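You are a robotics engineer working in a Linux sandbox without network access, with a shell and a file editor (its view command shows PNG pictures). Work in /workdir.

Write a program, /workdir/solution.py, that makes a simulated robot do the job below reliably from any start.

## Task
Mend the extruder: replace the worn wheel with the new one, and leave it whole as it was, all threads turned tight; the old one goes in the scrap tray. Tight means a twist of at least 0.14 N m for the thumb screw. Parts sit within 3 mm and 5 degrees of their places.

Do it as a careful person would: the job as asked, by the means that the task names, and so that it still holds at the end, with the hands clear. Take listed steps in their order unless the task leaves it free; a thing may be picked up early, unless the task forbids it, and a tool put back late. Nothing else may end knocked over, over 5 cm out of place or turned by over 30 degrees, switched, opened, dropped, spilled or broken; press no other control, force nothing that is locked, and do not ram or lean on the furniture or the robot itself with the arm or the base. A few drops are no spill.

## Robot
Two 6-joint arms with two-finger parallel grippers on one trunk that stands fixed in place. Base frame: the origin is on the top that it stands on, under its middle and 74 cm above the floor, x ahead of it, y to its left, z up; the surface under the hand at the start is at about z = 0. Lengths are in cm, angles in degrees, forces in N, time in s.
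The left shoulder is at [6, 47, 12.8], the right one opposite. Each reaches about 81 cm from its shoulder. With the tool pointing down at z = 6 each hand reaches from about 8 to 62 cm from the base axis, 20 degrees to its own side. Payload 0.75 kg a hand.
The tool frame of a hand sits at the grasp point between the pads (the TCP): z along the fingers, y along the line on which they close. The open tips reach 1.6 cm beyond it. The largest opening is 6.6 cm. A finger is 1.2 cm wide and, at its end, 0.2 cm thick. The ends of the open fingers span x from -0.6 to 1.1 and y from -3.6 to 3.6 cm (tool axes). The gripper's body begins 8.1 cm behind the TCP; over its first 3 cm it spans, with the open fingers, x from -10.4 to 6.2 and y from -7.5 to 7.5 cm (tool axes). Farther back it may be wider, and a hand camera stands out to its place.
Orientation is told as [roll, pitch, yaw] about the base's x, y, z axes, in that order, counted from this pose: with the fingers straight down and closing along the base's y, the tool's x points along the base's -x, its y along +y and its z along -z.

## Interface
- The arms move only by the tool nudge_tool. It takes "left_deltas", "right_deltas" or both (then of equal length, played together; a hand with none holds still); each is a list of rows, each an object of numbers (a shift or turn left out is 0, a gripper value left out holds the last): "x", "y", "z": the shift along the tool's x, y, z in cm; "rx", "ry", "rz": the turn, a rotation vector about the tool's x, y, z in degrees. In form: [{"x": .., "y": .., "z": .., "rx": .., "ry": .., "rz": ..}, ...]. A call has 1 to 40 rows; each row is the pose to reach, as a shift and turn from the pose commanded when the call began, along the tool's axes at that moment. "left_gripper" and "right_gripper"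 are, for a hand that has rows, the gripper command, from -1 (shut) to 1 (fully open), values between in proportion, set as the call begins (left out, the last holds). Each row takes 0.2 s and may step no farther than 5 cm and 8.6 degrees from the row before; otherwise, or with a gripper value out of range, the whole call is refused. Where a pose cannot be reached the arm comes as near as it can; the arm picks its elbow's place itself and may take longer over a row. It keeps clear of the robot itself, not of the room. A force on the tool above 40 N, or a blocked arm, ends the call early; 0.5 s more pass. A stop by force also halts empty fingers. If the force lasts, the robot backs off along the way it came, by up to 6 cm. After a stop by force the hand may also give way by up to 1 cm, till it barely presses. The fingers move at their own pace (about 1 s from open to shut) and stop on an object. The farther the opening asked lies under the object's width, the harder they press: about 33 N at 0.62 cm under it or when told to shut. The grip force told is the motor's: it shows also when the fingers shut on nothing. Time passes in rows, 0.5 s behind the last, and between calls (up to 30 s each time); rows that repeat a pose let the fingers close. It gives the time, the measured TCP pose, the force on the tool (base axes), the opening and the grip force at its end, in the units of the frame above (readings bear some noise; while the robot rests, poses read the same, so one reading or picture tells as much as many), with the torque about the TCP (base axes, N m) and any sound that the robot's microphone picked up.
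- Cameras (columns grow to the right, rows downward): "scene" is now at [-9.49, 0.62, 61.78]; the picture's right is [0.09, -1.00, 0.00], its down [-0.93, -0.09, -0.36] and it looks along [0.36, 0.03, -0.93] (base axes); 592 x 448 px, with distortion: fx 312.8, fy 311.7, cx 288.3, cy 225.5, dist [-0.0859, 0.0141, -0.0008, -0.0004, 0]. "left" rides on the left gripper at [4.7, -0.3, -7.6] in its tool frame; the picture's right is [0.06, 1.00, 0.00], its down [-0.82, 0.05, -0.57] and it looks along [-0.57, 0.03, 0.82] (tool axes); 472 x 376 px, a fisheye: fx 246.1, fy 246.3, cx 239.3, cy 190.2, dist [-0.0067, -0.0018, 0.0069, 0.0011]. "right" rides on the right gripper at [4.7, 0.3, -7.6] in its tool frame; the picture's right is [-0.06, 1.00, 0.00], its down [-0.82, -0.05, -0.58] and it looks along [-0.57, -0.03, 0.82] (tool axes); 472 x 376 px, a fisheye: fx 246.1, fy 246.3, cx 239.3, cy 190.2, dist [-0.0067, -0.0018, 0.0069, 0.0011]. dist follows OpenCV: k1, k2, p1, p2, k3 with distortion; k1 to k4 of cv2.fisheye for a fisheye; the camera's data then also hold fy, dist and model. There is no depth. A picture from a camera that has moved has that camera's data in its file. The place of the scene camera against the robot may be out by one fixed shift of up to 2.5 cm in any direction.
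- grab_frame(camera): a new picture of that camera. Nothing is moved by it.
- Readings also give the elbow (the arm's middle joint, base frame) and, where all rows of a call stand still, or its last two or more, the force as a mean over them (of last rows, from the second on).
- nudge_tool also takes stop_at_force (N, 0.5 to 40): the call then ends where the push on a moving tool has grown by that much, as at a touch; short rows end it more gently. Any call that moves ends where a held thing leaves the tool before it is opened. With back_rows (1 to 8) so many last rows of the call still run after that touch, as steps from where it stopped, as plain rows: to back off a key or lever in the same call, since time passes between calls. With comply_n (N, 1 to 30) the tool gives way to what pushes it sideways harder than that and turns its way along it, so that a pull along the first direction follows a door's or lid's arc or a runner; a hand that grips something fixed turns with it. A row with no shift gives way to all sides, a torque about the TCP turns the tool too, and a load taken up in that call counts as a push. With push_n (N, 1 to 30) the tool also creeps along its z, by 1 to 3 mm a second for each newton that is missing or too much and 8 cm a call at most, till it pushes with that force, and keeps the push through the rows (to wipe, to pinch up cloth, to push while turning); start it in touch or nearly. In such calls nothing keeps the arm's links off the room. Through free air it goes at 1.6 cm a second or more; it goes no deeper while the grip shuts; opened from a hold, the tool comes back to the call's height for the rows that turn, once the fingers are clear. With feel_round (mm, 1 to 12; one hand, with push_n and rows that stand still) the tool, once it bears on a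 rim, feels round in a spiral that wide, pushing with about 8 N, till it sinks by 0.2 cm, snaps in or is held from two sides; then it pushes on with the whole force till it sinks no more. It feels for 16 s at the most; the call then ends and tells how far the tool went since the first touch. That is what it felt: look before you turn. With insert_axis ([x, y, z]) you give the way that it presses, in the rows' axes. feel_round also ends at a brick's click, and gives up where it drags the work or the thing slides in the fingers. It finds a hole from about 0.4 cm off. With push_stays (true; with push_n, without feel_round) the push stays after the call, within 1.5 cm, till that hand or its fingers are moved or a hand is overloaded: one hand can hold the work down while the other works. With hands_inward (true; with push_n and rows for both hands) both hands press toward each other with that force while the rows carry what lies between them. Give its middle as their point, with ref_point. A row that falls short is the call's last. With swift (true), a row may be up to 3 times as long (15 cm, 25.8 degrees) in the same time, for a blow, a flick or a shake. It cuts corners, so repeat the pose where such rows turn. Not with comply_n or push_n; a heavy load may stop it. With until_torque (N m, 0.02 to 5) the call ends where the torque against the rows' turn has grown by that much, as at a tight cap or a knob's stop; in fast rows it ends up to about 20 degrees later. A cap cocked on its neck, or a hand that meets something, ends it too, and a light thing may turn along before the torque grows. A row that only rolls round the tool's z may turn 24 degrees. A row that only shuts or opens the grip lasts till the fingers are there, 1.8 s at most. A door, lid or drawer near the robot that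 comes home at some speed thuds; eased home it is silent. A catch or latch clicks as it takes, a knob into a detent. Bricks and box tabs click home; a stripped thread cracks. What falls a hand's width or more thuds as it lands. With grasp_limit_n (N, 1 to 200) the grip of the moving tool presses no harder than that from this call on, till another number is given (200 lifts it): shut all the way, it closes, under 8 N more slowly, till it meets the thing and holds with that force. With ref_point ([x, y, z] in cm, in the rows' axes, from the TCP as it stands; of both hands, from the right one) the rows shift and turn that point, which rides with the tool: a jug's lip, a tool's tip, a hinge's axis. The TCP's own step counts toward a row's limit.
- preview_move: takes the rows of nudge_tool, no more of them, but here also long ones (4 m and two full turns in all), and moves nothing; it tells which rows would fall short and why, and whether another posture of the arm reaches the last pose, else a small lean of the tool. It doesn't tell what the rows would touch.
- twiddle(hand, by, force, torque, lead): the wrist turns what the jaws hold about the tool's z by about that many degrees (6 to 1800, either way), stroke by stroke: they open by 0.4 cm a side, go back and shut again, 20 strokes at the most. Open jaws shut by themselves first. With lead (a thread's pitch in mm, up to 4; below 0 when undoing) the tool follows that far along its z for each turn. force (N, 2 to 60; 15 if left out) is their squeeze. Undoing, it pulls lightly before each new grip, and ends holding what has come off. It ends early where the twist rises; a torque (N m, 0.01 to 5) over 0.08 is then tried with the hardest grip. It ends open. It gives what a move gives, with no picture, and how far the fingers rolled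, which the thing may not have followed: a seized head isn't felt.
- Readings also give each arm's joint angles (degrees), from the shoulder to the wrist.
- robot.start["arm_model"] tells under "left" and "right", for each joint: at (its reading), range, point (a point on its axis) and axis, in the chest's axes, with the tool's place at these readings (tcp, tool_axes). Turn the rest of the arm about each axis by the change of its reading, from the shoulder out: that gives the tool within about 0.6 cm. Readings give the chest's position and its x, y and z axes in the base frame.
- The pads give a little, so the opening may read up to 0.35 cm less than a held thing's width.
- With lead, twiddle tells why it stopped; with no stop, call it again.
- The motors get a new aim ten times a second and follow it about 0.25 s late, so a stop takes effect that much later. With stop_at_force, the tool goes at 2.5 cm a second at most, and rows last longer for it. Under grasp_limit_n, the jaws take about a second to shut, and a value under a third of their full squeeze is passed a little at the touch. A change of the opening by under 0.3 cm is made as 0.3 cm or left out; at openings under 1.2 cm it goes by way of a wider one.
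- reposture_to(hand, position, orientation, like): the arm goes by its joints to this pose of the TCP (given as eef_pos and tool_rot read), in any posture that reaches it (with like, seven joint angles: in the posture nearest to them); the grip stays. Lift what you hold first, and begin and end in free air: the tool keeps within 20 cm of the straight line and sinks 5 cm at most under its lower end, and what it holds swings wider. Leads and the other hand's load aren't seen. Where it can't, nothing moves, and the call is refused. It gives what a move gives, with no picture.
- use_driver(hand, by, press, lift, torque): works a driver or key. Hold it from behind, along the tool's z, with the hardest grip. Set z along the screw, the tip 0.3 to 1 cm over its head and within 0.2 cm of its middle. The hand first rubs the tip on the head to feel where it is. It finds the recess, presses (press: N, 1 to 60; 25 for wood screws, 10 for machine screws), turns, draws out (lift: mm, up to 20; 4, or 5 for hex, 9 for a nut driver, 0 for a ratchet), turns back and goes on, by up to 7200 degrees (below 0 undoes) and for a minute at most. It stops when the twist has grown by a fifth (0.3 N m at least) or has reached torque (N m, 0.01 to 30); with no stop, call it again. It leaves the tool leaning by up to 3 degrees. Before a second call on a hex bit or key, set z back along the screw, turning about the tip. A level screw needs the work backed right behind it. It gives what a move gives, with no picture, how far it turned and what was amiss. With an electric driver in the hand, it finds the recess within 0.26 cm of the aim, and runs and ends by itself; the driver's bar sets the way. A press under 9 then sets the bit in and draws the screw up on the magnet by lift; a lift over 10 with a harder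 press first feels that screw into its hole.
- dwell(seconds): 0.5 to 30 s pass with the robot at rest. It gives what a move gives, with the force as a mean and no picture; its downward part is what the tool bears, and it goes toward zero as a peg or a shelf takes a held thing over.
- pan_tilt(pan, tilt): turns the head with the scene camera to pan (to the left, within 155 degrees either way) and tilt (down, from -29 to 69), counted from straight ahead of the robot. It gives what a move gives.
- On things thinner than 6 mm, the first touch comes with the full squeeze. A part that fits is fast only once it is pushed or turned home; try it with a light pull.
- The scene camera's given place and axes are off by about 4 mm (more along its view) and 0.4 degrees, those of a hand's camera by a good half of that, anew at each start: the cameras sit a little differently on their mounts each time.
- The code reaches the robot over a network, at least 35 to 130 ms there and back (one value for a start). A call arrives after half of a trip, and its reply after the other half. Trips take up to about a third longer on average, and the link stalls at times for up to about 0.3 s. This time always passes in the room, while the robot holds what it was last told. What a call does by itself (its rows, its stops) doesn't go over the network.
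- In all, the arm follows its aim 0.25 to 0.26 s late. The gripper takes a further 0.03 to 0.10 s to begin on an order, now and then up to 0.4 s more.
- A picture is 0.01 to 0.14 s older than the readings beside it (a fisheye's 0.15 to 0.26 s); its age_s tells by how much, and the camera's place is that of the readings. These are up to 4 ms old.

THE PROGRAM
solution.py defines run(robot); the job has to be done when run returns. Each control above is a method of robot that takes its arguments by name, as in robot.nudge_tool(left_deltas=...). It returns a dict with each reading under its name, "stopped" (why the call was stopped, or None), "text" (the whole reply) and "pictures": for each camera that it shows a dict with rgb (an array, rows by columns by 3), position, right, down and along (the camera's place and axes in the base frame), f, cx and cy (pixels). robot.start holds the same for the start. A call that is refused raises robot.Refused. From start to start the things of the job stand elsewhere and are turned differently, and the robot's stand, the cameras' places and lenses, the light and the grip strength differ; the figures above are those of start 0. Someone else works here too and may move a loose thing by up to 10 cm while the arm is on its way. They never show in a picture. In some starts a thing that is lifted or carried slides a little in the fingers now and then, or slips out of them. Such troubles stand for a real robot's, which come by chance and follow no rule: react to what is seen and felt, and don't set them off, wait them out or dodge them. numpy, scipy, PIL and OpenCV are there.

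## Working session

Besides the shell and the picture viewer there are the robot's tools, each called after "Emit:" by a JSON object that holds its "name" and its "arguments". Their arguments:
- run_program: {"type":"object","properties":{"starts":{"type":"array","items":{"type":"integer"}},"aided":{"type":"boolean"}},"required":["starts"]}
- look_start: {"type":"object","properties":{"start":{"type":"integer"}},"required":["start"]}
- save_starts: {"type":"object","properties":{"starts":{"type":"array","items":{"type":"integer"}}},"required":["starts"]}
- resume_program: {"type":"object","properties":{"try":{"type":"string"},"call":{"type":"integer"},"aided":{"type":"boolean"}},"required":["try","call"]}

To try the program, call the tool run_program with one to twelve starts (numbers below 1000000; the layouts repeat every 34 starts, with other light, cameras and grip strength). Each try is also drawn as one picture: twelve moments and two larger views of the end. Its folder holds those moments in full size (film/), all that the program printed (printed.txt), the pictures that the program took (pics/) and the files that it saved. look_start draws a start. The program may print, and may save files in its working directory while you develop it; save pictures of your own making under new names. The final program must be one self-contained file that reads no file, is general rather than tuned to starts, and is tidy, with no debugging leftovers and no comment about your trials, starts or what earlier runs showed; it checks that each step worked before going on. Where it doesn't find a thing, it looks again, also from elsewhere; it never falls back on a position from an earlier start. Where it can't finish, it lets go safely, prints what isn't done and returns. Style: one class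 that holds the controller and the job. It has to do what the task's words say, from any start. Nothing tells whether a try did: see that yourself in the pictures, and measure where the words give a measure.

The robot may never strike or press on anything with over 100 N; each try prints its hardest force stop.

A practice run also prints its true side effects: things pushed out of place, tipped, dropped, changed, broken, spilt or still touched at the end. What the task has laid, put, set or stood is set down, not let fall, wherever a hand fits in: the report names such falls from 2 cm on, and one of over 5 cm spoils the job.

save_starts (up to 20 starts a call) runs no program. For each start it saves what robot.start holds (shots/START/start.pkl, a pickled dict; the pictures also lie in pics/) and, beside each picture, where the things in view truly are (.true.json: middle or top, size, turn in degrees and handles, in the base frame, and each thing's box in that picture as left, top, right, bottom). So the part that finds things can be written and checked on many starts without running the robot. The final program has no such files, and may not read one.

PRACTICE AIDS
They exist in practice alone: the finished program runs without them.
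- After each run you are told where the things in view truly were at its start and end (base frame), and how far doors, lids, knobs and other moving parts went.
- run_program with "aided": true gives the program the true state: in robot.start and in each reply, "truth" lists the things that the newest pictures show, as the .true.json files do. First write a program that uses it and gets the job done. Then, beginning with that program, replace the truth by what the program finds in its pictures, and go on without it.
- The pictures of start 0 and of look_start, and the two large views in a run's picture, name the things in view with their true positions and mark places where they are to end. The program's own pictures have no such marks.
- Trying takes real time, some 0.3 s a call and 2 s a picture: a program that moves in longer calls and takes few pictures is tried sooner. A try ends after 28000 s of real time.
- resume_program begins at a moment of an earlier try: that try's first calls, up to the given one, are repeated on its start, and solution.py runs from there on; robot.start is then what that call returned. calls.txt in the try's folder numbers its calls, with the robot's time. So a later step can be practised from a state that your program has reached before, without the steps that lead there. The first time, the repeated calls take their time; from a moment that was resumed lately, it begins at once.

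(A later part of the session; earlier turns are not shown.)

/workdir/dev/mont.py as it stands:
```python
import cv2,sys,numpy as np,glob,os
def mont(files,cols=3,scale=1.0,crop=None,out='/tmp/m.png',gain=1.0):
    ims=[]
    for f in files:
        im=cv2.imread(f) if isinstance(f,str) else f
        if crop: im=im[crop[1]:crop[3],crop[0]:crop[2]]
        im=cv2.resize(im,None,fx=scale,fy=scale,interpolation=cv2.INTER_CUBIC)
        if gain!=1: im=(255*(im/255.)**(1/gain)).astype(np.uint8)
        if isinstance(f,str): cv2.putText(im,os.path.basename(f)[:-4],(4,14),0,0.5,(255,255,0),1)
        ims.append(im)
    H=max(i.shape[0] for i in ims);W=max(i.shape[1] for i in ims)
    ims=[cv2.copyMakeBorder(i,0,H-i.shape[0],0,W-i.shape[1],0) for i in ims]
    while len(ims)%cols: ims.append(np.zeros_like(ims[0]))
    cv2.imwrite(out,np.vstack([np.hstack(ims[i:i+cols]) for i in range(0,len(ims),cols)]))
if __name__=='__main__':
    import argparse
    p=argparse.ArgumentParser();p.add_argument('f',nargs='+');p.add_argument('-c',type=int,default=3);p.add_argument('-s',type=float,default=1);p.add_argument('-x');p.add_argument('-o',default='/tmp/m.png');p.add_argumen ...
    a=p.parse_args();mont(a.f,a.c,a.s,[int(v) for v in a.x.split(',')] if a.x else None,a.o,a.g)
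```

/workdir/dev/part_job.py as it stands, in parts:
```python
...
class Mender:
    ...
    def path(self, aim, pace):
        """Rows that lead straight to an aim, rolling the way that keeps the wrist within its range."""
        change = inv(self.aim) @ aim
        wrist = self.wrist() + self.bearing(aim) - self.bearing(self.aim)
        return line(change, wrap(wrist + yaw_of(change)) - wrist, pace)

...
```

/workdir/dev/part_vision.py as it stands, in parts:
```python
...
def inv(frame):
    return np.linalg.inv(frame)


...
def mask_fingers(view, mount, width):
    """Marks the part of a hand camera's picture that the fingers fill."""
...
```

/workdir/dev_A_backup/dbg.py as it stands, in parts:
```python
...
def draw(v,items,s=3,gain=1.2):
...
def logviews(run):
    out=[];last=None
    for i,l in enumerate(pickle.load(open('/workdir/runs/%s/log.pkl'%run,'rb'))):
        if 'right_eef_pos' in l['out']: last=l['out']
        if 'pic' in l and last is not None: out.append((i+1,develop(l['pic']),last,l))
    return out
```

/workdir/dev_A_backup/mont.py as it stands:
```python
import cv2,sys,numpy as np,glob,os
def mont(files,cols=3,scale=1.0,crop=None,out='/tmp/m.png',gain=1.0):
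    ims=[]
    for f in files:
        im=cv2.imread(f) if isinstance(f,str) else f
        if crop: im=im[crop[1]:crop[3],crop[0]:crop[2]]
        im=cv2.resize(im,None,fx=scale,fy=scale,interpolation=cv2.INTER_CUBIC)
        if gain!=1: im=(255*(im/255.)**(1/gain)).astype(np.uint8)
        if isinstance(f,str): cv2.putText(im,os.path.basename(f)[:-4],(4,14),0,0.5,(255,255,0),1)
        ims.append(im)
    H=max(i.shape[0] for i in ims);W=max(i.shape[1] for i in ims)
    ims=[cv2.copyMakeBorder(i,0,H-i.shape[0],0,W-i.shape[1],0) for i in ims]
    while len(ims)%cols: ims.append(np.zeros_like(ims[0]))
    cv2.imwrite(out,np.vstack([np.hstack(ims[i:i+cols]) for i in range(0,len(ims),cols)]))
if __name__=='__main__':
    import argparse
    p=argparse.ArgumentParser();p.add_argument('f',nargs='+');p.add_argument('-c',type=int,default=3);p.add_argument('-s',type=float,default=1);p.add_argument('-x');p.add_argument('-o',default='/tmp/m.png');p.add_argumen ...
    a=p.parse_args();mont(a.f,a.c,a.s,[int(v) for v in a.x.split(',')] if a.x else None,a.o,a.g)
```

```bash
cd /workdir; sed -n '270,293p;338,387p' runs/040_start109/detail.txt | cut -c1-200; grep -n -A26 "take out the left" runs/040_start109/detail.txt | cut -c1-200
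```

```text
 472   589 ===== fit the left screw
 477   597 orient screw block [ 0.78 -1.63 16.29] err [-0.23  0.51 -0.9   0.83 -2.68 -0.54] fit 1.00 141 block [  6.13 -17.8    0.33] TRUE [  6.1 -17.8   0. ] -90.0 0
 479   599 orient screw block [-0.09 -1.83  7.23] err [-0.23  0.51 -0.9   0.83 -2.68 -0.54] fit 0.97 119 block [  6.38 -17.87   0.14] TRUE [  6.1 -17.8   0. ] -90.0 0
 488   609 close left screw 1.83 32.8 moved [0.01 0.02 0.01] F [-1.64 -2.01  0.37]
 489   610   step [  6.46 -20.05   1.86] miss [-0.09 -0.2  -0.18] F [-0.2  0.6 -4.3]
 490   611   step [  6.43 -20.07   2.99] miss [-0.07 -0.19 -0.19] F [ 0.7 -0.4 -3.5]
 492   612 choose [12.25 -0.7  12.65] yaw 170 axis [-0.01  0.   -1.  ] cost 10.0 crowd 0.0 strain 0.0 36 options 0.0 s
 496   619 orient extruder [-0.46  4.54 16.61] err [-0.13  0.7  -1.48  0.58 -2.18 -0.37] fit 0.91 129 load [ 0.07  4.48 13.46] TRUE [ 0.   4.5 13.1] 159.0 0 bridge TRUE [0.  0.  8.7] -90.0 0
 496   619 refine left screw [ 0.07  4.49 13.15] 80.0 0.21 7 in hand [0.54 0.   3.46] was [0.54 0.   3.15] TRUE [ 0.   4.5 13.1] 159.0 0
 496   619 refine left screw [ 0.16  4.47 13.44] 80.0 0.24 8 in hand [0.63 0.   3.17] was [0.54 0.   3.15] TRUE [ 0.   4.5 13.1] 159.0 0
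 499   622 orient extruder [-0.57  4.7  13.44] err [-0.01  0.76 -1.58  0.54 -2.03 -0.47] fit 0.89 108 load [-0.07  4.62 10.29] TRUE [-0.1  4.6  9.9] 159.0 0 bridge TRUE [0.  0.  8.7] -90.0 0
 499   622 refine left screw [-0.07  4.62  9.95] 80.1 0.24 8 in hand [0.54 0.   3.49] was [ 0.54 -0.    3.15] TRUE [-0.1  4.6  9.9] 159.0 0
 499   622 refine left screw [ 0.03  4.6  10.27] 80.1 0.21 7 in hand [0.64 0.   3.17] was [ 0.54 -0.    3.15] TRUE [-0.1  4.6  9.9] 159.0 0
 503   626   step [ 0.03  4.69 10.03] miss [-0.03 -0.08 -0.08] F [-0.1  2.   2.5]
 504   627   step [0.03 4.68 9.86] miss [-0.03 -0.07 -0.12] F [-0.4  1.7  1.3]
 505   628   step [0.02 4.61 9.43] miss [-0.02 -0.01  0.13] F [ 0.1 -2.7 -0.6]
 506   629   step [0.03 4.59 9.31] miss [-0.03 -0.   -0.19] F [-0.6 -0.1  1.2]
 507   630   step [0.01 4.57 8.95] miss [0.   0.02 0.07] F [ 0.4 -0.6 11.5]
 507   630 press -> 8.95 floor 9.15
 508   631   step [0.01 4.57 8.95] miss [ 0.02 -0.02 -0.15] F [ 0.2 -2.5 13.9]
 508   631 press -> 8.94 floor 8.30
 508   631 TROUBLE the left screw does not go down to its seat
 509   632   step [-0.04  4.64  9.55] miss [ 0.03 -0.05  0.2 ] F [-0.6 -0.5 -2.7]
 510   634   step [-0.02  4.6  10.53] miss [ 0.01 -0.01 -0.19] F [-0.2 -3.5 -3.4]
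 568   698 orient extruder [-0.52  4.83 13.47] err [-0.    0.87 -1.73  0.61 -1.89 -0.88] fit 0.88 105 load [ 0.    4.76 10.32] TRUE [0.1 4.8 9.6] 159.0 0 bridge TRUE [0.  0.  8.7] -91.0 0
 568   698 refine left screw [0.01 4.76 9.45] 80.1 0.24 9 in hand [0.54 0.   4.02] was [0.54 0.   3.15] TRUE [0.1 4.8 9.6] 159.0 0
 568   698 refine left screw [ 0.    4.76 10.32] 80.1 0.21 7 in hand [0.54 0.   3.15] was [0.54 0.   3.15] TRUE [0.1 4.8 9.6] 159.0 0
 571   702   step [-0.02  4.58 10.  ] miss [ 0.02  0.03 -0.02] F [0.5 7.2 1.3]
 572   703   step [0.03 4.56 9.81] miss [-0.02  0.04 -0.11] F [ 0.6 -3.   0.2]
 573   704   step [0.04 4.6  9.55] miss [-0.03  0.   -0.04] F [-0.5 -0.6  1.2]
 574   705   step [-0.06  4.57  9.3 ] miss [ 0.06  0.01 -0.05] F [-1.  -3.3  9.1]
 574   705 press -> 9.30 floor 9.15
 576   706 orient extruder [-0.4   4.72 13.59] err [-0.06  0.86 -1.75  0.57 -1.91  0.09] fit 0.94 109 load [ 0.09  4.61 10.43] TRUE [0.1 4.6 9.7] 158.0 0 bridge TRUE [0.  0.  8.7] -90.0 0
 576   706 refine left screw [0.09 4.61 9.68] 78.9 0.22 8 in hand [ 0.54 -0.    3.9 ] was [ 0.54 -0.    3.15] TRUE [0.1 4.6 9.7] 158.0 0
 576   706 refine left screw [ 0.08  4.61 10.44] 78.9 0.18 6 in hand [ 0.53 -0.    3.14] was [ 0.54 -0.    3.15] TRUE [0.1 4.6 9.7] 158.0 0
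 579   710   step [ 0.1   4.68 10.22] miss [-0.08 -0.05 -0.2 ] F [-0.5 -1.7  2.4]
 580   711   step [-0.01  4.65  9.83] miss [ 0.01 -0.04  0.09] F [ 0.1 -2.2 -0.2]
 581   712   step [0.01 4.64 9.56] miss [-0.01 -0.03 -0.03] F [-0.1  0.8  2.3]
 582   713   step [0.02 4.58 9.36] miss [-0.03  0.01 -0.1 ] F [ 0.  -0.9 13.5]
 582   713 press -> 9.36 floor 9.15
 586   716 orient extruder [-0.39  4.59 13.57] err [-0.1   0.83 -1.7   0.61 -1.97 -0.27] fit 0.95 108 load [ 0.12  4.52 10.41] TRUE [0.1 4.5 9.7] 159.0 1 bridge TRUE [0.  0.  8.7] -90.0 0
 586   716 refine left screw [0.12 4.53 9.62] 80.4 0.16 6 in hand [ 0.54 -0.    3.94] was [0.54 0.   3.15] TRUE [0.1 4.5 9.7] 159.0 1
 586   716 refine left screw [ 0.12  4.52 10.41] 80.4 0.18 6 in hand [0.54 0.   3.15] was [0.54 0.   3.15] TRUE [0.1 4.5 9.7] 159.0 1
 589   720   step [ 0.2   4.72 10.24] miss [-0.09 -0.13 -0.29] F [ 1.2  0.6 13.3]
 589   720 press -> 10.24 floor 9.15
 592   722 orient extruder [-0.62  4.73 14.53] err [-0.09  0.83 -1.72  0.57 -1.99 -0.18] fit 0.93 118 load [-0.11  4.66 10.64] TRUE [-0.1  4.7 10.6] 159.0 0 bridge TRUE [0.  0.  8.7] -90.0 0
 592   722 refine left screw [-0.11  4.66 10.33] 79.9 0.17 7 in hand [0.54 0.   4.2 ] was [ 0.54 -0.    3.89] TRUE [-0.1  4.7 10.6] 159.0 0
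 592   722 refine left screw [-0.08  4.65 10.63] 79.9 0.14 5 in hand [0.56 0.   3.89] was [ 0.54 -0.    3.89] TRUE [-0.1  4.7 10.6] 159.0 0
 595   726   step [-0.13  4.66 10.01] miss [ 0.02 -0.02  0.01] F [0.7 2.4 2.4]
 596   727   step [-0.27  4.63  9.53] miss [ 0.13 -0.02  0.17] F [-0.3 -1.4  5.3]
 597   728   step [-0.21  4.78  9.5 ] miss [ 0.08 -0.15 -0.11] F [1.2 5.  0.8]
 598   729   step [-0.15  4.69  9.53] miss [ 0.03 -0.03 -0.33] F [0.4 7.8 3.1]
 599   730   step [-0.02  4.57  9.46] miss [-0.08  0.07 -0.23] F [ 0.1 -3.5 -0.2]
 599   730 press -> 9.46 floor 9.15
 603   733 orient extruder [-0.52  4.99 14.28] err [-0.02  0.89 -1.77  0.59 -1.96 -0.26] fit 0.94 118 load [-0.03  4.91 10.38] TRUE [ 0.   4.9 10.4] 159.0 0 bridge TRUE [0.  0.  8.7] -90.0 0
 603   733 refine left screw [-0.03  4.92 10.06] 80.1 0.22 9 in hand [0.54 0.   4.21] was [0.54 0.   3.89] TRUE [ 0.   4.9 10.4] 159.0 0
 603   733 refine left screw [ 0.08  4.9  10.36] 80.1 0.25 10 in hand [0.65 0.   3.91] was [0.54 0.   3.89] TRUE [ 0.   4.9 10.4] 159.0 0
 609   740   step [0.1  4.83 9.86] miss [-0.07 -0.09  0.07] F [0.2 1.9 0.9]
 610   741   step [0.1  4.83 9.58] miss [-0.07 -0.09 -0.02] F [0.6 1.9 1.7]
 611   742   step [0.11 4.88 9.51] miss [-0.08 -0.13 -0.23] F [ 1.  -1.3 10.1]
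 611   742 press -> 9.51 floor 9.15
 614   744 orient extruder [-0.54  4.69 14.4 ] err [-0.06  0.82 -1.7   0.61 -1.99 -0.31] fit 0.94 118 load [-0.05  4.62 10.5 ] TRUE [ 0.   4.6 10.5] 159.0 0 bridge TRUE [0.  0.  8.7] -90.0 0
 614   744 refine left screw [-0.05  4.62 10.19] 79.9 0.22 9 in hand [0.54 0.   4.2 ] was [ 0.54 -0.    3.89] TRUE [ 0.   4.6 10.5] 159.0 0
 614   744 refine left screw [-0.02  4.62 10.5 ] 79.9 0.16 6 in hand [0.57 0.   3.89] was [ 0.54 -0.    3.89] TRUE [ 0.   4.6 10.5] 159.0 0
 616   747   step [ 0.05  4.53 10.27] miss [-0.04 -0.03 -0.2 ] F [0.1 0.6 1.2]
 617   748   step [0.03 4.47 9.97] miss [-0.03  0.01 -0.  ] F [0.  1.3 2. ]
 618   749   step [-0.1   4.54  9.62] miss [ 0.06 -0.06  0.04] F [0.2 1.  2.1]
 619   750   step [-0.06  4.51  9.35] miss [ 0.03 -0.03 -0.03] F [0.7 0.9 1.9]
 620   751   step [-0.06  4.52  9.06] miss [ 0.03 -0.04 -0.  ] F [0.  1.1 1.4]
 620   751 press -> 9.06 floor 9.15
 621   752   step [0.03 4.57 8.74] miss [-0.08 -0.01  0.02] F [0.2 2.1 1.4]
 622   753   step [0.01 4.59 8.65] miss [-0.05 -0.01 -0.21] F [-0.1  0.4 10.3]
 622   753 press -> 8.65 floor 8.30
 623   754 let go left screw [0.  4.6 8.6]
49: 120   178 ===== take out the left screw
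50- 125   185 orient extruder [ 0.22  4.51 16.61] err [ 0.32  0.6  -1.24 -0.25 -2.67  0.01] fit 0.95 146
51- 128   188 orient extruder [-0.05  4.72 11.92] err [ 0.38  0.93 -1.78 -0.25 -2.11  0.04] fit 0.96 130
52- 165   265 orient extruder [ 0.14  4.83 15.39] err [ 0.32  0.95 -1.81 -0.28 -2.14  0.06] fit 0.95 147
53- 167   266 orient extruder [ 0.16  5.06 14.33] err [ 0.39  0.79 -1.59 -0.25 -2.35  0.04] fit 0.99 134
54- 174   275 close left screw 1.83 33.0 moved [-0.14  0.01  0.02] F [-0.31  1.08  2.97]
55- 175   276   step [0.03 4.57 9.31] miss [-0.03  0.02  0.09] F [-0.3 -0.5 -3.3]
56- 176   277   step [ 0.02  4.66 10.09] miss [-0.02 -0.05  0.02] F [-0.9  0.1 -2.6]
57- 177   278   step [ 0.03  4.64 10.99] miss [-0.04 -0.03 -0.1 ] F [-0.1 -0.9 -3.2]
58- 179   279 choose [ 18.85 -25.72   5.03] yaw 150 axis [-0.  0. -1.] cost 6.8 crowd 0.0 strain 0.0 36 options 0.0 s
59- 183   285 orient screw block [ 0.35 -2.23 16.19] err [ 0.39  0.79 -1.59 -0.25 -2.35  0.04] fit 0.99 119 load [ 0.68 -2.35 13.01] TRUE [  6.8 -20.4  13.1] 83.0 0 block [  6.63 -17.89   0.42] TRUE [
60- 183   285 refine left screw [  7.28 -20.25  13.51] 59.7 0.48 15 in hand [0.3  0.   3.11] was [0.3  0.   3.19] TRUE [  6.8 -20.4  13.1] 83.0 0
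61- 183   285 refine left screw [  7.28 -20.25  13.5 ] 59.7 0.48 15 in hand [ 0.31 -0.    3.12] was [0.3  0.   3.19] TRUE [  6.8 -20.4  13.1] 83.0 0
62- 186   288 orient screw block [-0.19 -2.17  5.85] err [ 0.39  0.79 -1.59 -0.25 -2.35  0.04] fit 0.96 76 load [ 0.07 -2.31  2.73] TRUE [  6.  -20.4   2.7] 82.0 1 block [  6.6  -17.86   0.3 ] TRUE [ 
63- 186   288 refine left screw [  6.64 -20.17   3.09] 59.1 0.55 17 in hand [0.31 0.   3.06] was [0.31 0.   3.12] TRUE [  6.  -20.4   2.7] 82.0 1
64- 186   288 refine left screw [  6.64 -20.18   3.08] 59.1 0.61 19 in hand [ 0.32 -0.    3.07] was [0.31 0.   3.12] TRUE [  6.  -20.4   2.7] 82.0 1
65- 191   293   step [  6.74 -19.97   2.64] miss [-0.16 -0.27  0.01] F [0.1 0.8 1.8]
66- 192   294   step [  6.66 -20.05   2.39] miss [-0.09 -0.19 -0.05] F [ 1.1 -0.2  1. ]
67- 193   295   step [  6.63 -20.16   2.13] miss [-0.06 -0.07 -0.03] F [-0.3  0.2  2.2]
68- 194   296   step [  6.62 -20.12   1.83] miss [-0.05 -0.12 -0.01] F [0.6 0.6 2.3]
69- 195   298   step [  6.63 -20.12   1.62] miss [-0.06 -0.12 -0.08] F [0.4 0.7 2. ]
70- 195   298 press -> 1.32 floor 1.45
71- 196   298   step [  6.73 -19.88   1.32] miss [-0.09 -0.22 -0.  ] F [-2.  -3.  -0.1]
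72- 197   300   step [  6.86 -19.79   1.19] miss [-0.24 -0.34 -0.17] F [0.2 1.1 0.7]
73- 198   300   step [  6.76 -19.95   0.93] miss [-0.11 -0.13 -0.04] F [ 1.3  1.  13.1]
74- 198   300 press -> 0.63 floor 0.30
75- 199   302 let go left screw [  6.56 -20.26   0.9 ]
```

```bash
cd /workdir; cat dev/dbg.py; cat dev/part_vision.py
```

```text
import cv2,numpy as np,pickle,sys
sys.path.insert(0,'/workdir/dev')
from part_vision import *
from mont import mont
np.set_printoptions(precision=2,suppress=True,linewidth=170)
def draw(v,items,s=3,gain=1.2):
    im=cv2.resize(np.asarray(v.lens['rgb'])[:,:,::-1],None,fx=s,fy=s,interpolation=cv2.INTER_CUBIC)
    im=(255*(im/255.)**(1/gain)).astype(np.uint8)
    b=cv2.resize(v.blind,None,fx=s,fy=s)>.5; im[b]=im[b]*.8+(40,0,0)
    for it in items:
        model,frame=it[:2]
        pts,pixel,normal,st=silhouette(v,model,frame,it[2] if len(it)>2 else ())
        if len(pts)<2: continue
        offset,good=find_edges(v,pixel,normal,st,2)
        for p,n,o,g in zip(pixel,normal,offset,good):
            q=lambda a:tuple(int(round(t)) for t in (a+.5)*s-.5)
            c=g and abs(o)<1
            cv2.circle(im,q(p),1,(0,255,0) if c else ((0,0,255) if g else (255,0,0)),-1)
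            if g and not c: cv2.line(im,q(p),q(p+n*o),(0,0,255),1)
    return im
def readpose(o,h='right'):
    T=pose(o[h+'_eef_pos']); T[:3,:3]=Rotation.from_euler('xyz',o[h+'_tool_rot'],degrees=True).as_matrix(); return T@DOWN
def logviews(run):
    out=[];last=None
    for i,l in enumerate(pickle.load(open('/workdir/runs/%s/log.pkl'%run,'rb'))):
        if 'right_eef_pos' in l['out']: last=l['out']
        if 'pic' in l and last is not None: out.append((i+1,develop(l['pic']),last,l))
    return out
"""Mends the extruder: the worn wheel goes to the scrap tray and the new one onto the shaft.

Lengths are in cm and angles in degrees. Poses are 4 x 4 matrices. The joint readings are some
degrees off the truth, so the hand's pose is taken from the extruder's outline in its camera.
"""
import heapq
from types import SimpleNamespace

import cv2
import numpy as np
from scipy.optimize import lsq_linear
from scipy.spatial.transform import Rotation

# ---------------------------------------------------------------- poses

UP = np.array([0.0, 0.0, 1.0])
DOWN = np.diag([-1.0, 1.0, -1.0, 1.0])


def pose(position=(0, 0, 0), turn=(0, 0, 0)):
    """A pose from a position and a rotation vector."""
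    out = np.eye(4)
    out[:3, :3] = Rotation.from_rotvec(turn, degrees=True).as_matrix()
    out[:3, 3] = position
    return out


def level(position, yaw=0.0):
    return pose(position, (0, 0, yaw))


def inv(frame):
    return np.linalg.inv(frame)


def carry(frame, points):
    return np.asarray(points, float) @ frame[:3, :3].T + frame[:3, 3]


def turn_of(frame):
    return Rotation.from_matrix(frame[:3, :3]).as_rotvec(degrees=True)


def yaw_of(frame):
    return np.degrees(np.arctan2(-frame[0, 1], frame[1, 1]))


def tilt_of(frame):
    return np.degrees(np.arccos(np.clip(frame[2, 2], -1, 1)))


def wrap(angle, period=360.0):
    return (angle + period / 2) % period - period / 2


def gap(goal, frame):
    """Shift and turn, in the base's axes, that take a frame to the goal."""
    return np.r_[goal[:3, 3] - frame[:3, 3], turn_of(goal @ inv(frame))]


def moved(frame, change):
    """The frame shifted and turned about its own origin, in the base's axes."""
    out = pose(turn=change[3:]) @ frame
    out[:3, 3] = frame[:3, 3] + change[:3]
    return out


def raised(frame, height):
    return pose((0, 0, height)) @ frame


def line(change, roll, pace):
    """Poses that lead evenly to a change of pose, rolling about z by the given angle."""
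    lean = turn_of(change @ level(0, -roll))
    n = int(max(np.linalg.norm(change[:3, 3]) / pace, np.hypot(np.linalg.norm(lean), roll) / 8)) + 1
    return [pose(change[:3, 3] * s, lean * s) @ level(0, roll * s) for s in np.arange(1, n + 1) / n]


# ---------------------------------------------------------------- shapes

def prism(x, y, half_x, half_y, radius, foot, top, stuff=None):
    """An upright solid with rounded corners. Its outline is looked for if it has a stuff."""
    return SimpleNamespace(x=x, y=y, half_x=half_x, half_y=half_y, radius=radius,
                           foot=foot, top=top, stuff=stuff, edges=None)


def rod(x, y, radius, foot, top, stuff=None):
    return prism(x, y, radius, radius, radius, foot, top, stuff)


def hole(x, y, radius, height):
    return rod(x, y, radius, height, height, "dark")


def finger_corners(width, reach):
    """The outline of a finger's end in the tool frame: outer back, tip, tip, inner back."""
    front, rear = np.array([0.935, width / 2, 1.57]), np.array([-0.11, width / 2, 1.57])
    return np.array([front + reach * np.array([0.148, 0.63, -1]), front,
                     rear, rear + reach * np.array([-0.371, 0.107, -1])])


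def finger_model(width):
    lines = []
    for mirror in ((1, 1, 1), (1, -1, 1)):
        corners = finger_corners(width, 1.5) * mirror
        for a, b, outward in zip(corners, corners[1:], np.array([(1, 0, 1), (0, -1, 0), (0, -1, 0)]) * mirror):
            points = a + (b - a) * np.linspace(0.15, 0.85, 9)[:, None]
            lines.append((points, np.tile(b - a, (9, 1)), np.tile(outward, (9, 1))))
    return [SimpleNamespace(edges=[np.vstack(c) for c in zip(*lines)], stuff="dark", foot=0, top=0)]


def footprint(solid, step=0.2):
    """Points round a solid's ground plan, and their normals."""
    points, normals = [], []
    inner = np.array([solid.half_x, solid.half_y]) - solid.radius
    for k, (corner, side) in enumerate(zip(((1, 1), (-1, 1), (-1, -1), (1, -1)),
                                           np.array([(0, 1), (-1, 0), (0, -1), (1, 0)]))):
        n = max(4, int(solid.radius * np.pi / 2 / step))
        angle = (k + (np.arange(n) + 0.5) / n) * np.pi / 2
        arc = np.c_[np.cos(angle), np.sin(angle)]
        length = 2 * inner[k % 2]
        n = int(length / step)
        along = (np.arange(n)[:, None] + 0.5) / max(n, 1) * length * (-side[1], side[0])
        points += [corner * inner + solid.radius * arc, corner * inner + solid.radius * side + along]
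        normals += [arc, np.tile(side, (n, 1))]
    return np.vstack(points) + (solid.x, solid.y), np.vstack(normals)


def rims(solid):
    plan = footprint(solid)[0]
    return np.vstack([np.insert(plan, 2, height, axis=1) for height in (solid.foot, solid.top)])


def contour(solid, eye):
    """Points on a solid's outline as seen from the eye, with tangents and outward directions."""
    if solid.edges:
        return solid.edges
    plan, normal = (np.insert(part, 2, 0, axis=1) for part in footprint(solid))
    facing = ((eye - plan) * normal).sum(1) > 0
    lines = []
    for height, way in ((solid.foot, -1), (solid.top, 1)):
        rim = facing != ((eye[2] - height) * way > 0)
        lines.append((plan[rim] + height * UP, np.cross(UP, normal[rim]), normal[rim] + way * UP))
    for k in np.flatnonzero(facing != np.roll(facing, 1)):
        for height in np.arange(solid.foot + 0.25, solid.top - 0.2, 0.2):
            lines.append((plan[k] + height * UP, UP, normal[k]))
    return [np.vstack(column) for column in zip(*lines)]


def plan_distance(solid, x, y):
    """How far points lie outside a solid's ground plan."""
    dx = np.abs(x - solid.x) - solid.half_x + solid.radius
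    dy = np.abs(y - solid.y) - solid.half_y + solid.radius
    return np.hypot(np.maximum(dx, 0), np.maximum(dy, 0)) - solid.radius


def hidden(points, eye, solids, margin=0.05):
    """Which points have one of the solids between them and the eye."""
    out = np.zeros(len(points), bool)
    ray = eye - points
    rise = np.where(np.abs(ray[:, 2]) < 1e-6, 1e-6, ray[:, 2])
    for solid in solids:
        if solid.top > solid.foot:
            a, b = (solid.foot - points[:, 2]) / rise, (solid.top - points[:, 2]) / rise
            near, far = np.maximum(np.minimum(a, b), 0.006), np.minimum(np.maximum(a, b), 1)
            t = near[:, None] + (far - near)[:, None] * np.linspace(0, 1, 9)
            distance = plan_distance(solid, points[:, :1] + ray[:, :1] * t, points[:, 1:2] + ray[:, 1:2] * t)
            out |= (far > near) & (distance.min(1) < margin)
    return out


# ---------------------------------------------------------------- pictures

def ramp(value, low, high):
    return np.clip((value - low) / (high - low), 0, 1)


def develop(picture):
    """A picture's camera pose, its colours balanced on the green top, and a map for each stuff."""
    camera = pose(picture["position"])
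    axes = np.c_[picture["right"], picture["down"], picture["along"]]
    camera[:3, :3] = Rotation.from_matrix(axes).as_matrix()
    rgb = np.asarray(picture["rgb"], np.float32)
    r, g, b = cv2.split(cv2.blur(rgb, (5, 5)))
    green = (g > 1.04 * np.maximum(r, b)) & (g < 1.6 * np.minimum(r, b)) & (g > 60)
    if green.sum() > 500:
        rgb = rgb * np.float32([118, 140, 113] / np.array([np.median(c[green]) for c in (r, g, b)]))
    r, g, b = cv2.split(cv2.GaussianBlur(rgb, (0, 0), 0.6) + 6)
    u, v, light = np.log(r / g), np.log(b / g), np.maximum(np.maximum(r, g), b)
    lit, bright = ramp(light, 35, 50), ramp(light, 140, 175)
    maps = dict(
        green=ramp(-u, 0.05, 0.11) * ramp(-v, 0.06, 0.13) * ramp(v, -0.5, -0.4) * lit,
        yellow=ramp(-v, 0.45, 0.7) * ramp(-u, -0.45, -0.32) * ramp(u, -0.1, 0.0) * lit,
        wood=ramp(u, -0.08, 0.02) * ramp(-u, -0.55, -0.42) * ramp(v, -0.8, -0.55) * ramp(-v, 0.02, 0.1) * lit,
        pine=ramp(u, -0.09, -0.02) * ramp(-u, -0.45, -0.35) * ramp(v, -0.7, -0.55) * ramp(-v, 0.04, 0.12) * bright,
        purple=ramp(v, 0.12, 0.35) * ramp(u, -0.02, 0.1) * ramp(v - u, -0.05, 0.05) * ramp(light, 28, 42),
        red=ramp(u, 0.45, 0.8) * ramp(u - v, 0.3, 0.5) * ramp(v, -0.6, -0.4) * lit,
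        brass=ramp(-v, 0.35, 0.6) * ramp(-u - v, -0.1, 0.1) * ramp(light, 25, 40),
        white=ramp(-np.hypot(u, v), -0.22, -0.1) * ramp(light, 110, 160),
        dull=ramp(u, -0.1, -0.03) * ramp(-u, -0.8, -0.6) * ramp(-light, -190, -150),
        steel=ramp(u + v / 2, -0.19, -0.11) * ramp(v - u, -0.33, -0.23) * ramp(-v, -0.25, -0.15),
        dark=-np.log(r + g + b) / 0.7)
    return SimpleNamespace(lens=picture, camera=camera, rgb=rgb, blind=np.zeros(rgb.shape[:2], np.float32),
                           maps={name: np.float32(image) for name, image in maps.items()})


def project(view, points):
    """Pixels of points that are given in the camera's frame."""
    lens, k = view.lens, view.lens["dist"]
    x, y, z = np.atleast_2d(points).T
    if lens["model"] == "fisheye":
        r = np.hypot(x, y) + 1e-9
        a = np.arctan2(r, z)
        scale = a * (1 + k[0] * a**2 + k[1] * a**4 + k[2] * a**6 + k[3] * a**8) / r
        x, y = x * scale, y * scale
    else:
        x, y = x / np.maximum(z, 1e-3), y / np.maximum(z, 1e-3)
        s = np.minimum(x * x + y * y, 2.5)
        scale = 1 + k[0] * s + k[1] * s**2 + k[4] * s**3
        x, y = (x * scale + 2 * k[2] * x * y + k[3] * (s + 2 * x * x),
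                y * scale + 2 * k[3] * x * y + k[2] * (s + 2 * y * y))
    return np.c_[lens["f"] * x + lens["cx"], lens["fy"] * y + lens["cy"]]


def sample(image, pixels, outside=0):
    pixels = np.asarray(pixels, np.float32)
    return cv2.remap(image, pixels[..., 0], pixels[..., 1], cv2.INTER_LINEAR, borderValue=outside)


def mask_fingers(view, mount, width):
    """Marks the part of a hand camera's picture that the fingers fill."""
    height, breadth = view.blind.shape
    for mirror in ((1, 1, 1), (1, -1, 1)):
        corners = finger_corners(width - 0.1, 5.5) * mirror
        outline = project(view, carry(inv(mount), corners))
        border = 0 if outline[0, 0] < outline[1, 0] else breadth
        polygon = np.vstack([(border, outline[0, 1] - 4), outline, (outline[3, 0], height), (border, height)])
        cv2.fillPoly(view.blind, [np.int32(polygon.round())], 1)
    view.blind = cv2.dilate(view.blind, np.ones((5, 5)))


def silhouette(view, model, frame, others=()):
    """The visible outline of a model at a pose in the camera's frame."""
    eye = inv(frame)[:3, 3]
    rows = []
    for solid in model:
        if solid.stuff:
            points, tangent, outward = contour(solid, eye)
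            keep = ~hidden(points, eye, [other for other in model if other is not solid])
            for other, place in others:
                change = inv(place) @ frame
                keep &= ~hidden(carry(change, points), carry(change, eye), other, 0.12)
            rows.append((points[keep], tangent[keep], outward[keep], np.full(keep.sum(), solid.stuff)))
    points, tangent, outward, stuffs = (np.concatenate(column) for column in zip(*rows))
    pixel = project(view, carry(frame, points))
    along = project(view, carry(frame, points + 0.01 * tangent)) - pixel
    away = project(view, carry(frame, points + 0.01 * outward)) - pixel
    normal = np.c_[along[:, 1], -along[:, 0]] / (np.linalg.norm(along, axis=1)[:, None] + 1e-9)
    normal *= np.sign((away * normal).sum(1))[:, None]
    keep = (pixel > 4).all(1) & (pixel < np.array(view.blind.shape[::-1]) - 5).all(1)
    keep[keep] = view.blind[tuple(pixel[keep].astype(int).T[::-1])] == 0
    return points[keep], pixel[keep], normal[keep], stuffs[keep]


def find_edges(view, pixel, normal, stuffs, reach):
    """How far along each normal the stuff ends, and whether that edge is clear."""
    steps = np.arange(-reach - 3.5, reach + 3.6, 0.5)
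    across = pixel[:, None] + normal[:, None] * steps[:, None]
    inside = np.zeros(across.shape[:2], np.float32)
    for name in set(stuffs):
        inside[stuffs == name] = sample(view.maps[name], across[stuffs == name])
    drop = cv2.filter2D(inside, -1, np.float32([[1] * 5 + [0] * 3 + [-1] * 5]) / 5)
    slope = np.linalg.norm(np.gradient(sample(view.rgb, across), axis=1), axis=2)
    score = drop * (1 + 0.3 * np.minimum(slope / 15, 1)) * (1 - 0.3 * (steps / (reach + 1)) ** 2)
    score[(np.abs(steps) > reach) | (sample(view.blind, across) > 0)] = -1
    best = score.argmax(1)
    offset, fine = steps[best], np.arange(-3, 3.1, 0.5)
    for _ in range(2):
        colour = sample(view.rgb, pixel[:, None] + normal[:, None] * (offset[:, None] + fine)[..., None])
        contrast = colour[:, :3].mean(1) - colour[:, -3:].mean(1)
        weight = np.maximum(-np.einsum("nkc,nc->nk", np.diff(colour, axis=1), contrast), 0) ** 2
        offset = offset + (weight * (fine[1:] - 0.25)).sum(1) / (weight.sum(1) + 1e-9)
    clear = (drop[np.arange(len(best)), best] > 0.45) & (score.max(1) > 0)
    return offset, clear & (np.linalg.norm(contrast, axis=1) > 14)


def best_shift(view, pixel, normal, stuffs, reach):
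    """The shift in the picture that lays an outline best on its stuffs."""
    grid = np.mgrid[-reach:reach + 1:2, -reach:reach + 1:2].reshape(2, -1).T
    total = np.zeros(len(grid))
    for name in set(stuffs):
        image = cv2.GaussianBlur(view.maps[name], (0, 0), 1.5)
        at, out = grid[:, None] + pixel[stuffs == name], 3 * normal[stuffs == name]
        total += (np.clip(sample(image, at - out) - sample(image, at + out), -1, 1)
                  * (1 - sample(view.blind, at + out, 1))).sum(1)
    return grid[total.argmax()]


def fit(view, model, frame, pivot, spread, search=0, others=()):
    """Lays a model's outline on the picture, moving it about the pivot within a prior spread.

    All poses are in the camera's frame. Gives the pose and the share and number of points that fit.
    """
    spread = np.maximum(spread, 1e-5)

    def place(x):
        return pivot @ pose(x[:3], x[3:]) @ inv(pivot) @ frame

    x = np.zeros(6)
    for reach in ([search] if search > 8 else []) + [8, 5, 3, 2, 2][0 if search else 1:]:
        points, pixel, normal, stuffs = silhouette(view, model, place(x), others)
        if len(points) < 8:
            return SimpleNamespace(frame=frame, share=0.0, count=0)
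        if reach > 8:
            offset, clear = normal @ best_shift(view, pixel, normal, stuffs, reach), True
        else:
            offset, clear = find_edges(view, pixel, normal, stuffs, reach)
        slopes = 1e3 * np.stack([((project(view, carry(place(x + 1e-3 * e), points)) - pixel) * normal).sum(1)
                                 for e in np.eye(6)], 1)
        step = np.zeros(6)
        for scale in (1.0, 0.6, 0.35, 0.25):
            miss = (offset - slopes @ step) / max(scale * reach, 0.5)
            weight = clear / (1 + miss**2) ** 2 / np.clip(reach / 2, 1, 4) ** 2
            step = np.linalg.solve(slopes.T @ (slopes * weight[:, None]) + np.diag(spread**-2),
                                   slopes.T @ (weight * offset) - x / spread**2)
        x = x + step
    close = clear & (np.abs(offset - slopes @ step) < 1)
    return SimpleNamespace(frame=place(x), share=close.mean(), count=int(close.sum()))
```

```bash
cd /workdir; cat dev/part_find.py; cat dev/part_arm.py | head -60; cat dev/build.py dev/usewrap.sh
```

```text
from part_vision import *

CELL = 0.2
GRID = np.stack(np.meshgrid(np.arange(-14, 46, CELL), np.arange(-42, 36, CELL), indexing="ij"), -1)


def from_above(view, image, height):
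    """A map of a picture as it lies on a level plane of the base frame."""
    points = carry(inv(view.camera), np.insert(GRID, 2, height, axis=2).reshape(-1, 3))
    return sample(image * (1 - view.blind), project(view, points).reshape(GRID.shape))


def band_mean(plan, solid, yaw, inner, outer):
    """For each place, the mean of a plan over a band round a solid that stands there."""
    n = int((np.hypot(solid.half_x, solid.half_y) + outer) / CELL) + 1
    x, y = np.mgrid[-n:n + 1, -n:n + 1] * CELL
    c, s = np.cos(np.radians(yaw)), np.sin(np.radians(yaw))
    distance = plan_distance(solid, c * x + s * y, c * y - s * x)
    kernel = np.float32((distance > inner) & (distance <= outer))
    return cv2.filter2D(plan, -1, kernel / kernel.sum(), borderType=cv2.BORDER_REPLICATE)


def spot(view, faces, allowed=1.0, floor="green"):
    """Where on the green top, or on another floor, some solids' stuffs show best: their pose and a score from 0 to 1."""
    plans = [from_above(view, view.maps[s.stuff], max(s.top - 0.6, s.foot)) for s in faces]
    bare = from_above(view, view.maps[floor], 0)
    best = SimpleNamespace(frame=None, score=0.0)
    for yaw in [0] if faces[0].radius == faces[0].half_y else range(-90, 90, 5):
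        score = allowed * np.maximum(band_mean(bare, faces[0], yaw, 0.6, 2.0), 0) ** 0.5
        for solid, plan in zip(faces, plans):
            rim = 0.5 + 0.06 * solid.half_y
            contrast = band_mean(plan, solid, yaw, -9, 0) - 2.5 * band_mean(plan, solid, yaw, rim, rim + 0.7)
            score = score * np.maximum(contrast, 0) ** (1 / len(faces))
        if score.max() > best.score:
            best = SimpleNamespace(frame=level((*GRID.reshape(-1, 2)[score.argmax()], 0), yaw), score=score.max())
    return best


def match(view, model, frame):
    """How like a model's filled outline its stuff looks near a pose, from 0 to 1, and that pose put right."""
    local, body = inv(view.camera) @ frame, (model[0].foot + model[0].top) / 2
    stencil = np.zeros_like(view.blind)
    for solid in model:
        outline = cv2.convexHull(np.int32(16 * project(view, carry(local, rims(solid)))))
        if solid.top > solid.foot:
            cv2.fillConvexPoly(stencil, outline, 1, shift=4)
        elif inv(local)[2, 3] > solid.top >= model[0].top and (solid.stuff == "dark" or tilt_of(frame) > 30):
            cv2.fillConvexPoly(stencil, outline, 0, shift=4)
    stencil = cv2.GaussianBlur(0.4 * stencil + 0.6 * cv2.erode(stencil, None), (0, 0), 1)
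    middle, *beside = project(view, carry(inv(view.camera), carry(frame, body * UP) + np.eye(3, 3, -1)))
    size = 2 * int((body + 0.6) * np.linalg.norm(beside[0] - middle)) + 2
    image = cv2.getRectSubPix(view.maps[model[0].stuff] * (1 - view.blind), (size + 60, size + 60), middle)
    likeness = cv2.matchTemplate(image, cv2.getRectSubPix(stencil, (size, size), middle), cv2.TM_CCORR_NORMED)
    _, best, _, at = cv2.minMaxLoc(likeness)
    shift = np.linalg.solve((beside - middle).T, np.array(at) - 30)
    return best, pose((*shift, 0)) @ frame
from part_vision import *

# ---------------------------------------------------------------- the things

POST = 4.6
BODY = [prism(0, 0, 4.5, 7.0, 0.05, 0, 0.7, "wood"), prism(0, 0, 2.914, 5.62, 0.6, 4.55, 5.4, "yellow"),
        prism(0, 0, 2.2, 5.2, 0.3, 0.7, 4.55), prism(0, 0, 4.3, 1.35, 0.1, 5.4, 6.6), rod(0, 0, 0.27, 5.4, 9.25),
        rod(0, POST, 0.6, 5.4, 8.7), rod(0, -POST, 0.6, 5.4, 8.7), hole(0, POST, 0.27, 8.7), hole(0, -POST, 0.27, 8.7)]
WHEEL = [rod(0, 0, 0.7, 0.08, 1.52, "brass"), hole(0, 0, 0.3, 1.52)]
GEAR = [rod(0, 0, 2.4, 0, 0.6, "white"), rod(0, 0, 0.9, 0.6, 1.6), hole(0, 0, 0.3, 1.6)]
BRIDGE = [prism(0, 0, 1.2, 5.6, 0.6, 0, 0.8, "purple"), hole(0, 0, 0.32, 0.8),
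          rod(0, POST, 1.1, 0.8, 2.6), rod(0, -POST, 1.1, 0.8, 2.6)]

SLACK = np.array([(-0.2, -2.75, -1.0, -0.4, -0.5, -0.4), (0.2, 0.3, 0.4, 0.4, 0.5, 0.4)])
SURE_SLACK = np.array([(9, -2.0, -0.55, 9, -0.2, 9), (-9, -0.25, 0.1, -9, 0.2, -9)])
JOINT_STEP = np.array([0.03, 0.12, 0.06, 0.06, 0.06, 0.15])


class Arm:
    def __init__(self, robot):
        self.robot = robot
        self.now = robot.start
        self.arm = robot.start["arm_model"]["right"]
        self.shoulder = np.array(self.arm["point"][0][:2])
        self.aim = self.read()
        self.error = np.zeros(6)
        self.mount = None

    def call(self, name, **arguments):
        reply = getattr(self.robot, name)(**arguments)
        if "right_eef_pos" in reply:
            self.now = reply
        return reply

    def read(self, hand="right"):
        frame = pose(self.now[hand + "_eef_pos"])
        frame[:3, :3] = Rotation.from_euler("xyz", self.now[hand + "_tool_rot"], degrees=True).as_matrix()
        return frame @ DOWN

    def bearing(self, frame):
        x, y = frame[:2, 3] - self.shoulder
        return np.degrees(np.arctan2(y, x))

    def tool(self):
        return moved(self.read(), self.jacobian() @ self.error)

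    def width(self):
        return self.now["right_gripper_width"]

    def force(self):
        return np.array(self.now.get("right_mean force", self.now["right_contact_force"]))

    def jacobian(self):
        frame, lines = np.eye(4), []
        for at, angle, point, axis in zip(self.arm["at"], self.now["right_joint angles"],
                                          np.array(self.arm["point"]), np.array(self.arm["axis"])):
            if axis.any():
                lines.append((carry(frame, point), frame[:3, :3] @ axis))
                frame = frame @ pose(point, axis * (angle - at)) @ pose(-point)
        tcp = carry(frame, self.arm["tcp"])
import re,sys
out=open('/workdir/dev/part_vision.py').read().rstrip()+'\n'
for n in ('part_find','part_job'):
    t=open(f'/workdir/dev/{n}.py').read()
    t=re.sub(r'^from part_\w+ import \*\n+','',t)
    out+='\n\n'+t.rstrip()+'\n'
open(sys.argv[1] if len(sys.argv)>1 else '/workdir/solution.py','w').write(out)
#!/bin/bash
# snapshot the parts so that edits during a run do not matter
d=/workdir/dev/snap/$(date +%H%M%S); mkdir -p $d; python3 /workdir/dev/build.py $d/job.py; cp /workdir/dev/wrap.py $d/
cat > /workdir/solution.py <<F
import sys; sys.path.insert(0,'$d')
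import job, wrap
def run(robot): wrap.play(job,robot$1)
F
cat /workdir/solution.py
```

```bash
cd /workdir; cat > /tmp/v1.py <<'E'
import sys; sys.path.insert(0,'/workdir/dev')
from dbg import *
import part_job as J
ims=[]
for run,calls in (('040_start109',(496,499)),('040_start108',None),('040_start110',None)):
    V=logviews(run)
    sel=[x for x in V if x[3]['held']=='left screw' and np.linalg.norm((inv(x[3]['extruder'])@x[3]['tool'])[:2,3]-(0,4.6))<1.5 and x[0]>300][:2]
    for i,v,o,l in sel[1:]:
        mask_fingers(v,l['mount'],o['right_gripper_width'])
        fr=inv(l['mount'])@l['in_hand']
        im=draw(v,[(J.SCREW,fr)],s=4)
        m=cv2.cvtColor(cv2.resize(np.uint8(255*v.maps['steel']),None,fx=4,fy=4),cv2.COLOR_GRAY2BGR)
        ims.append(np.vstack([im[4*130:4*290,4*160:4*320],m[4*130:4*290,4*160:4*320]]))
cv2.imwrite('/tmp/o.png',np.hstack(ims))
E
python3 /tmp/v1.py
```

```text
(no output)
```

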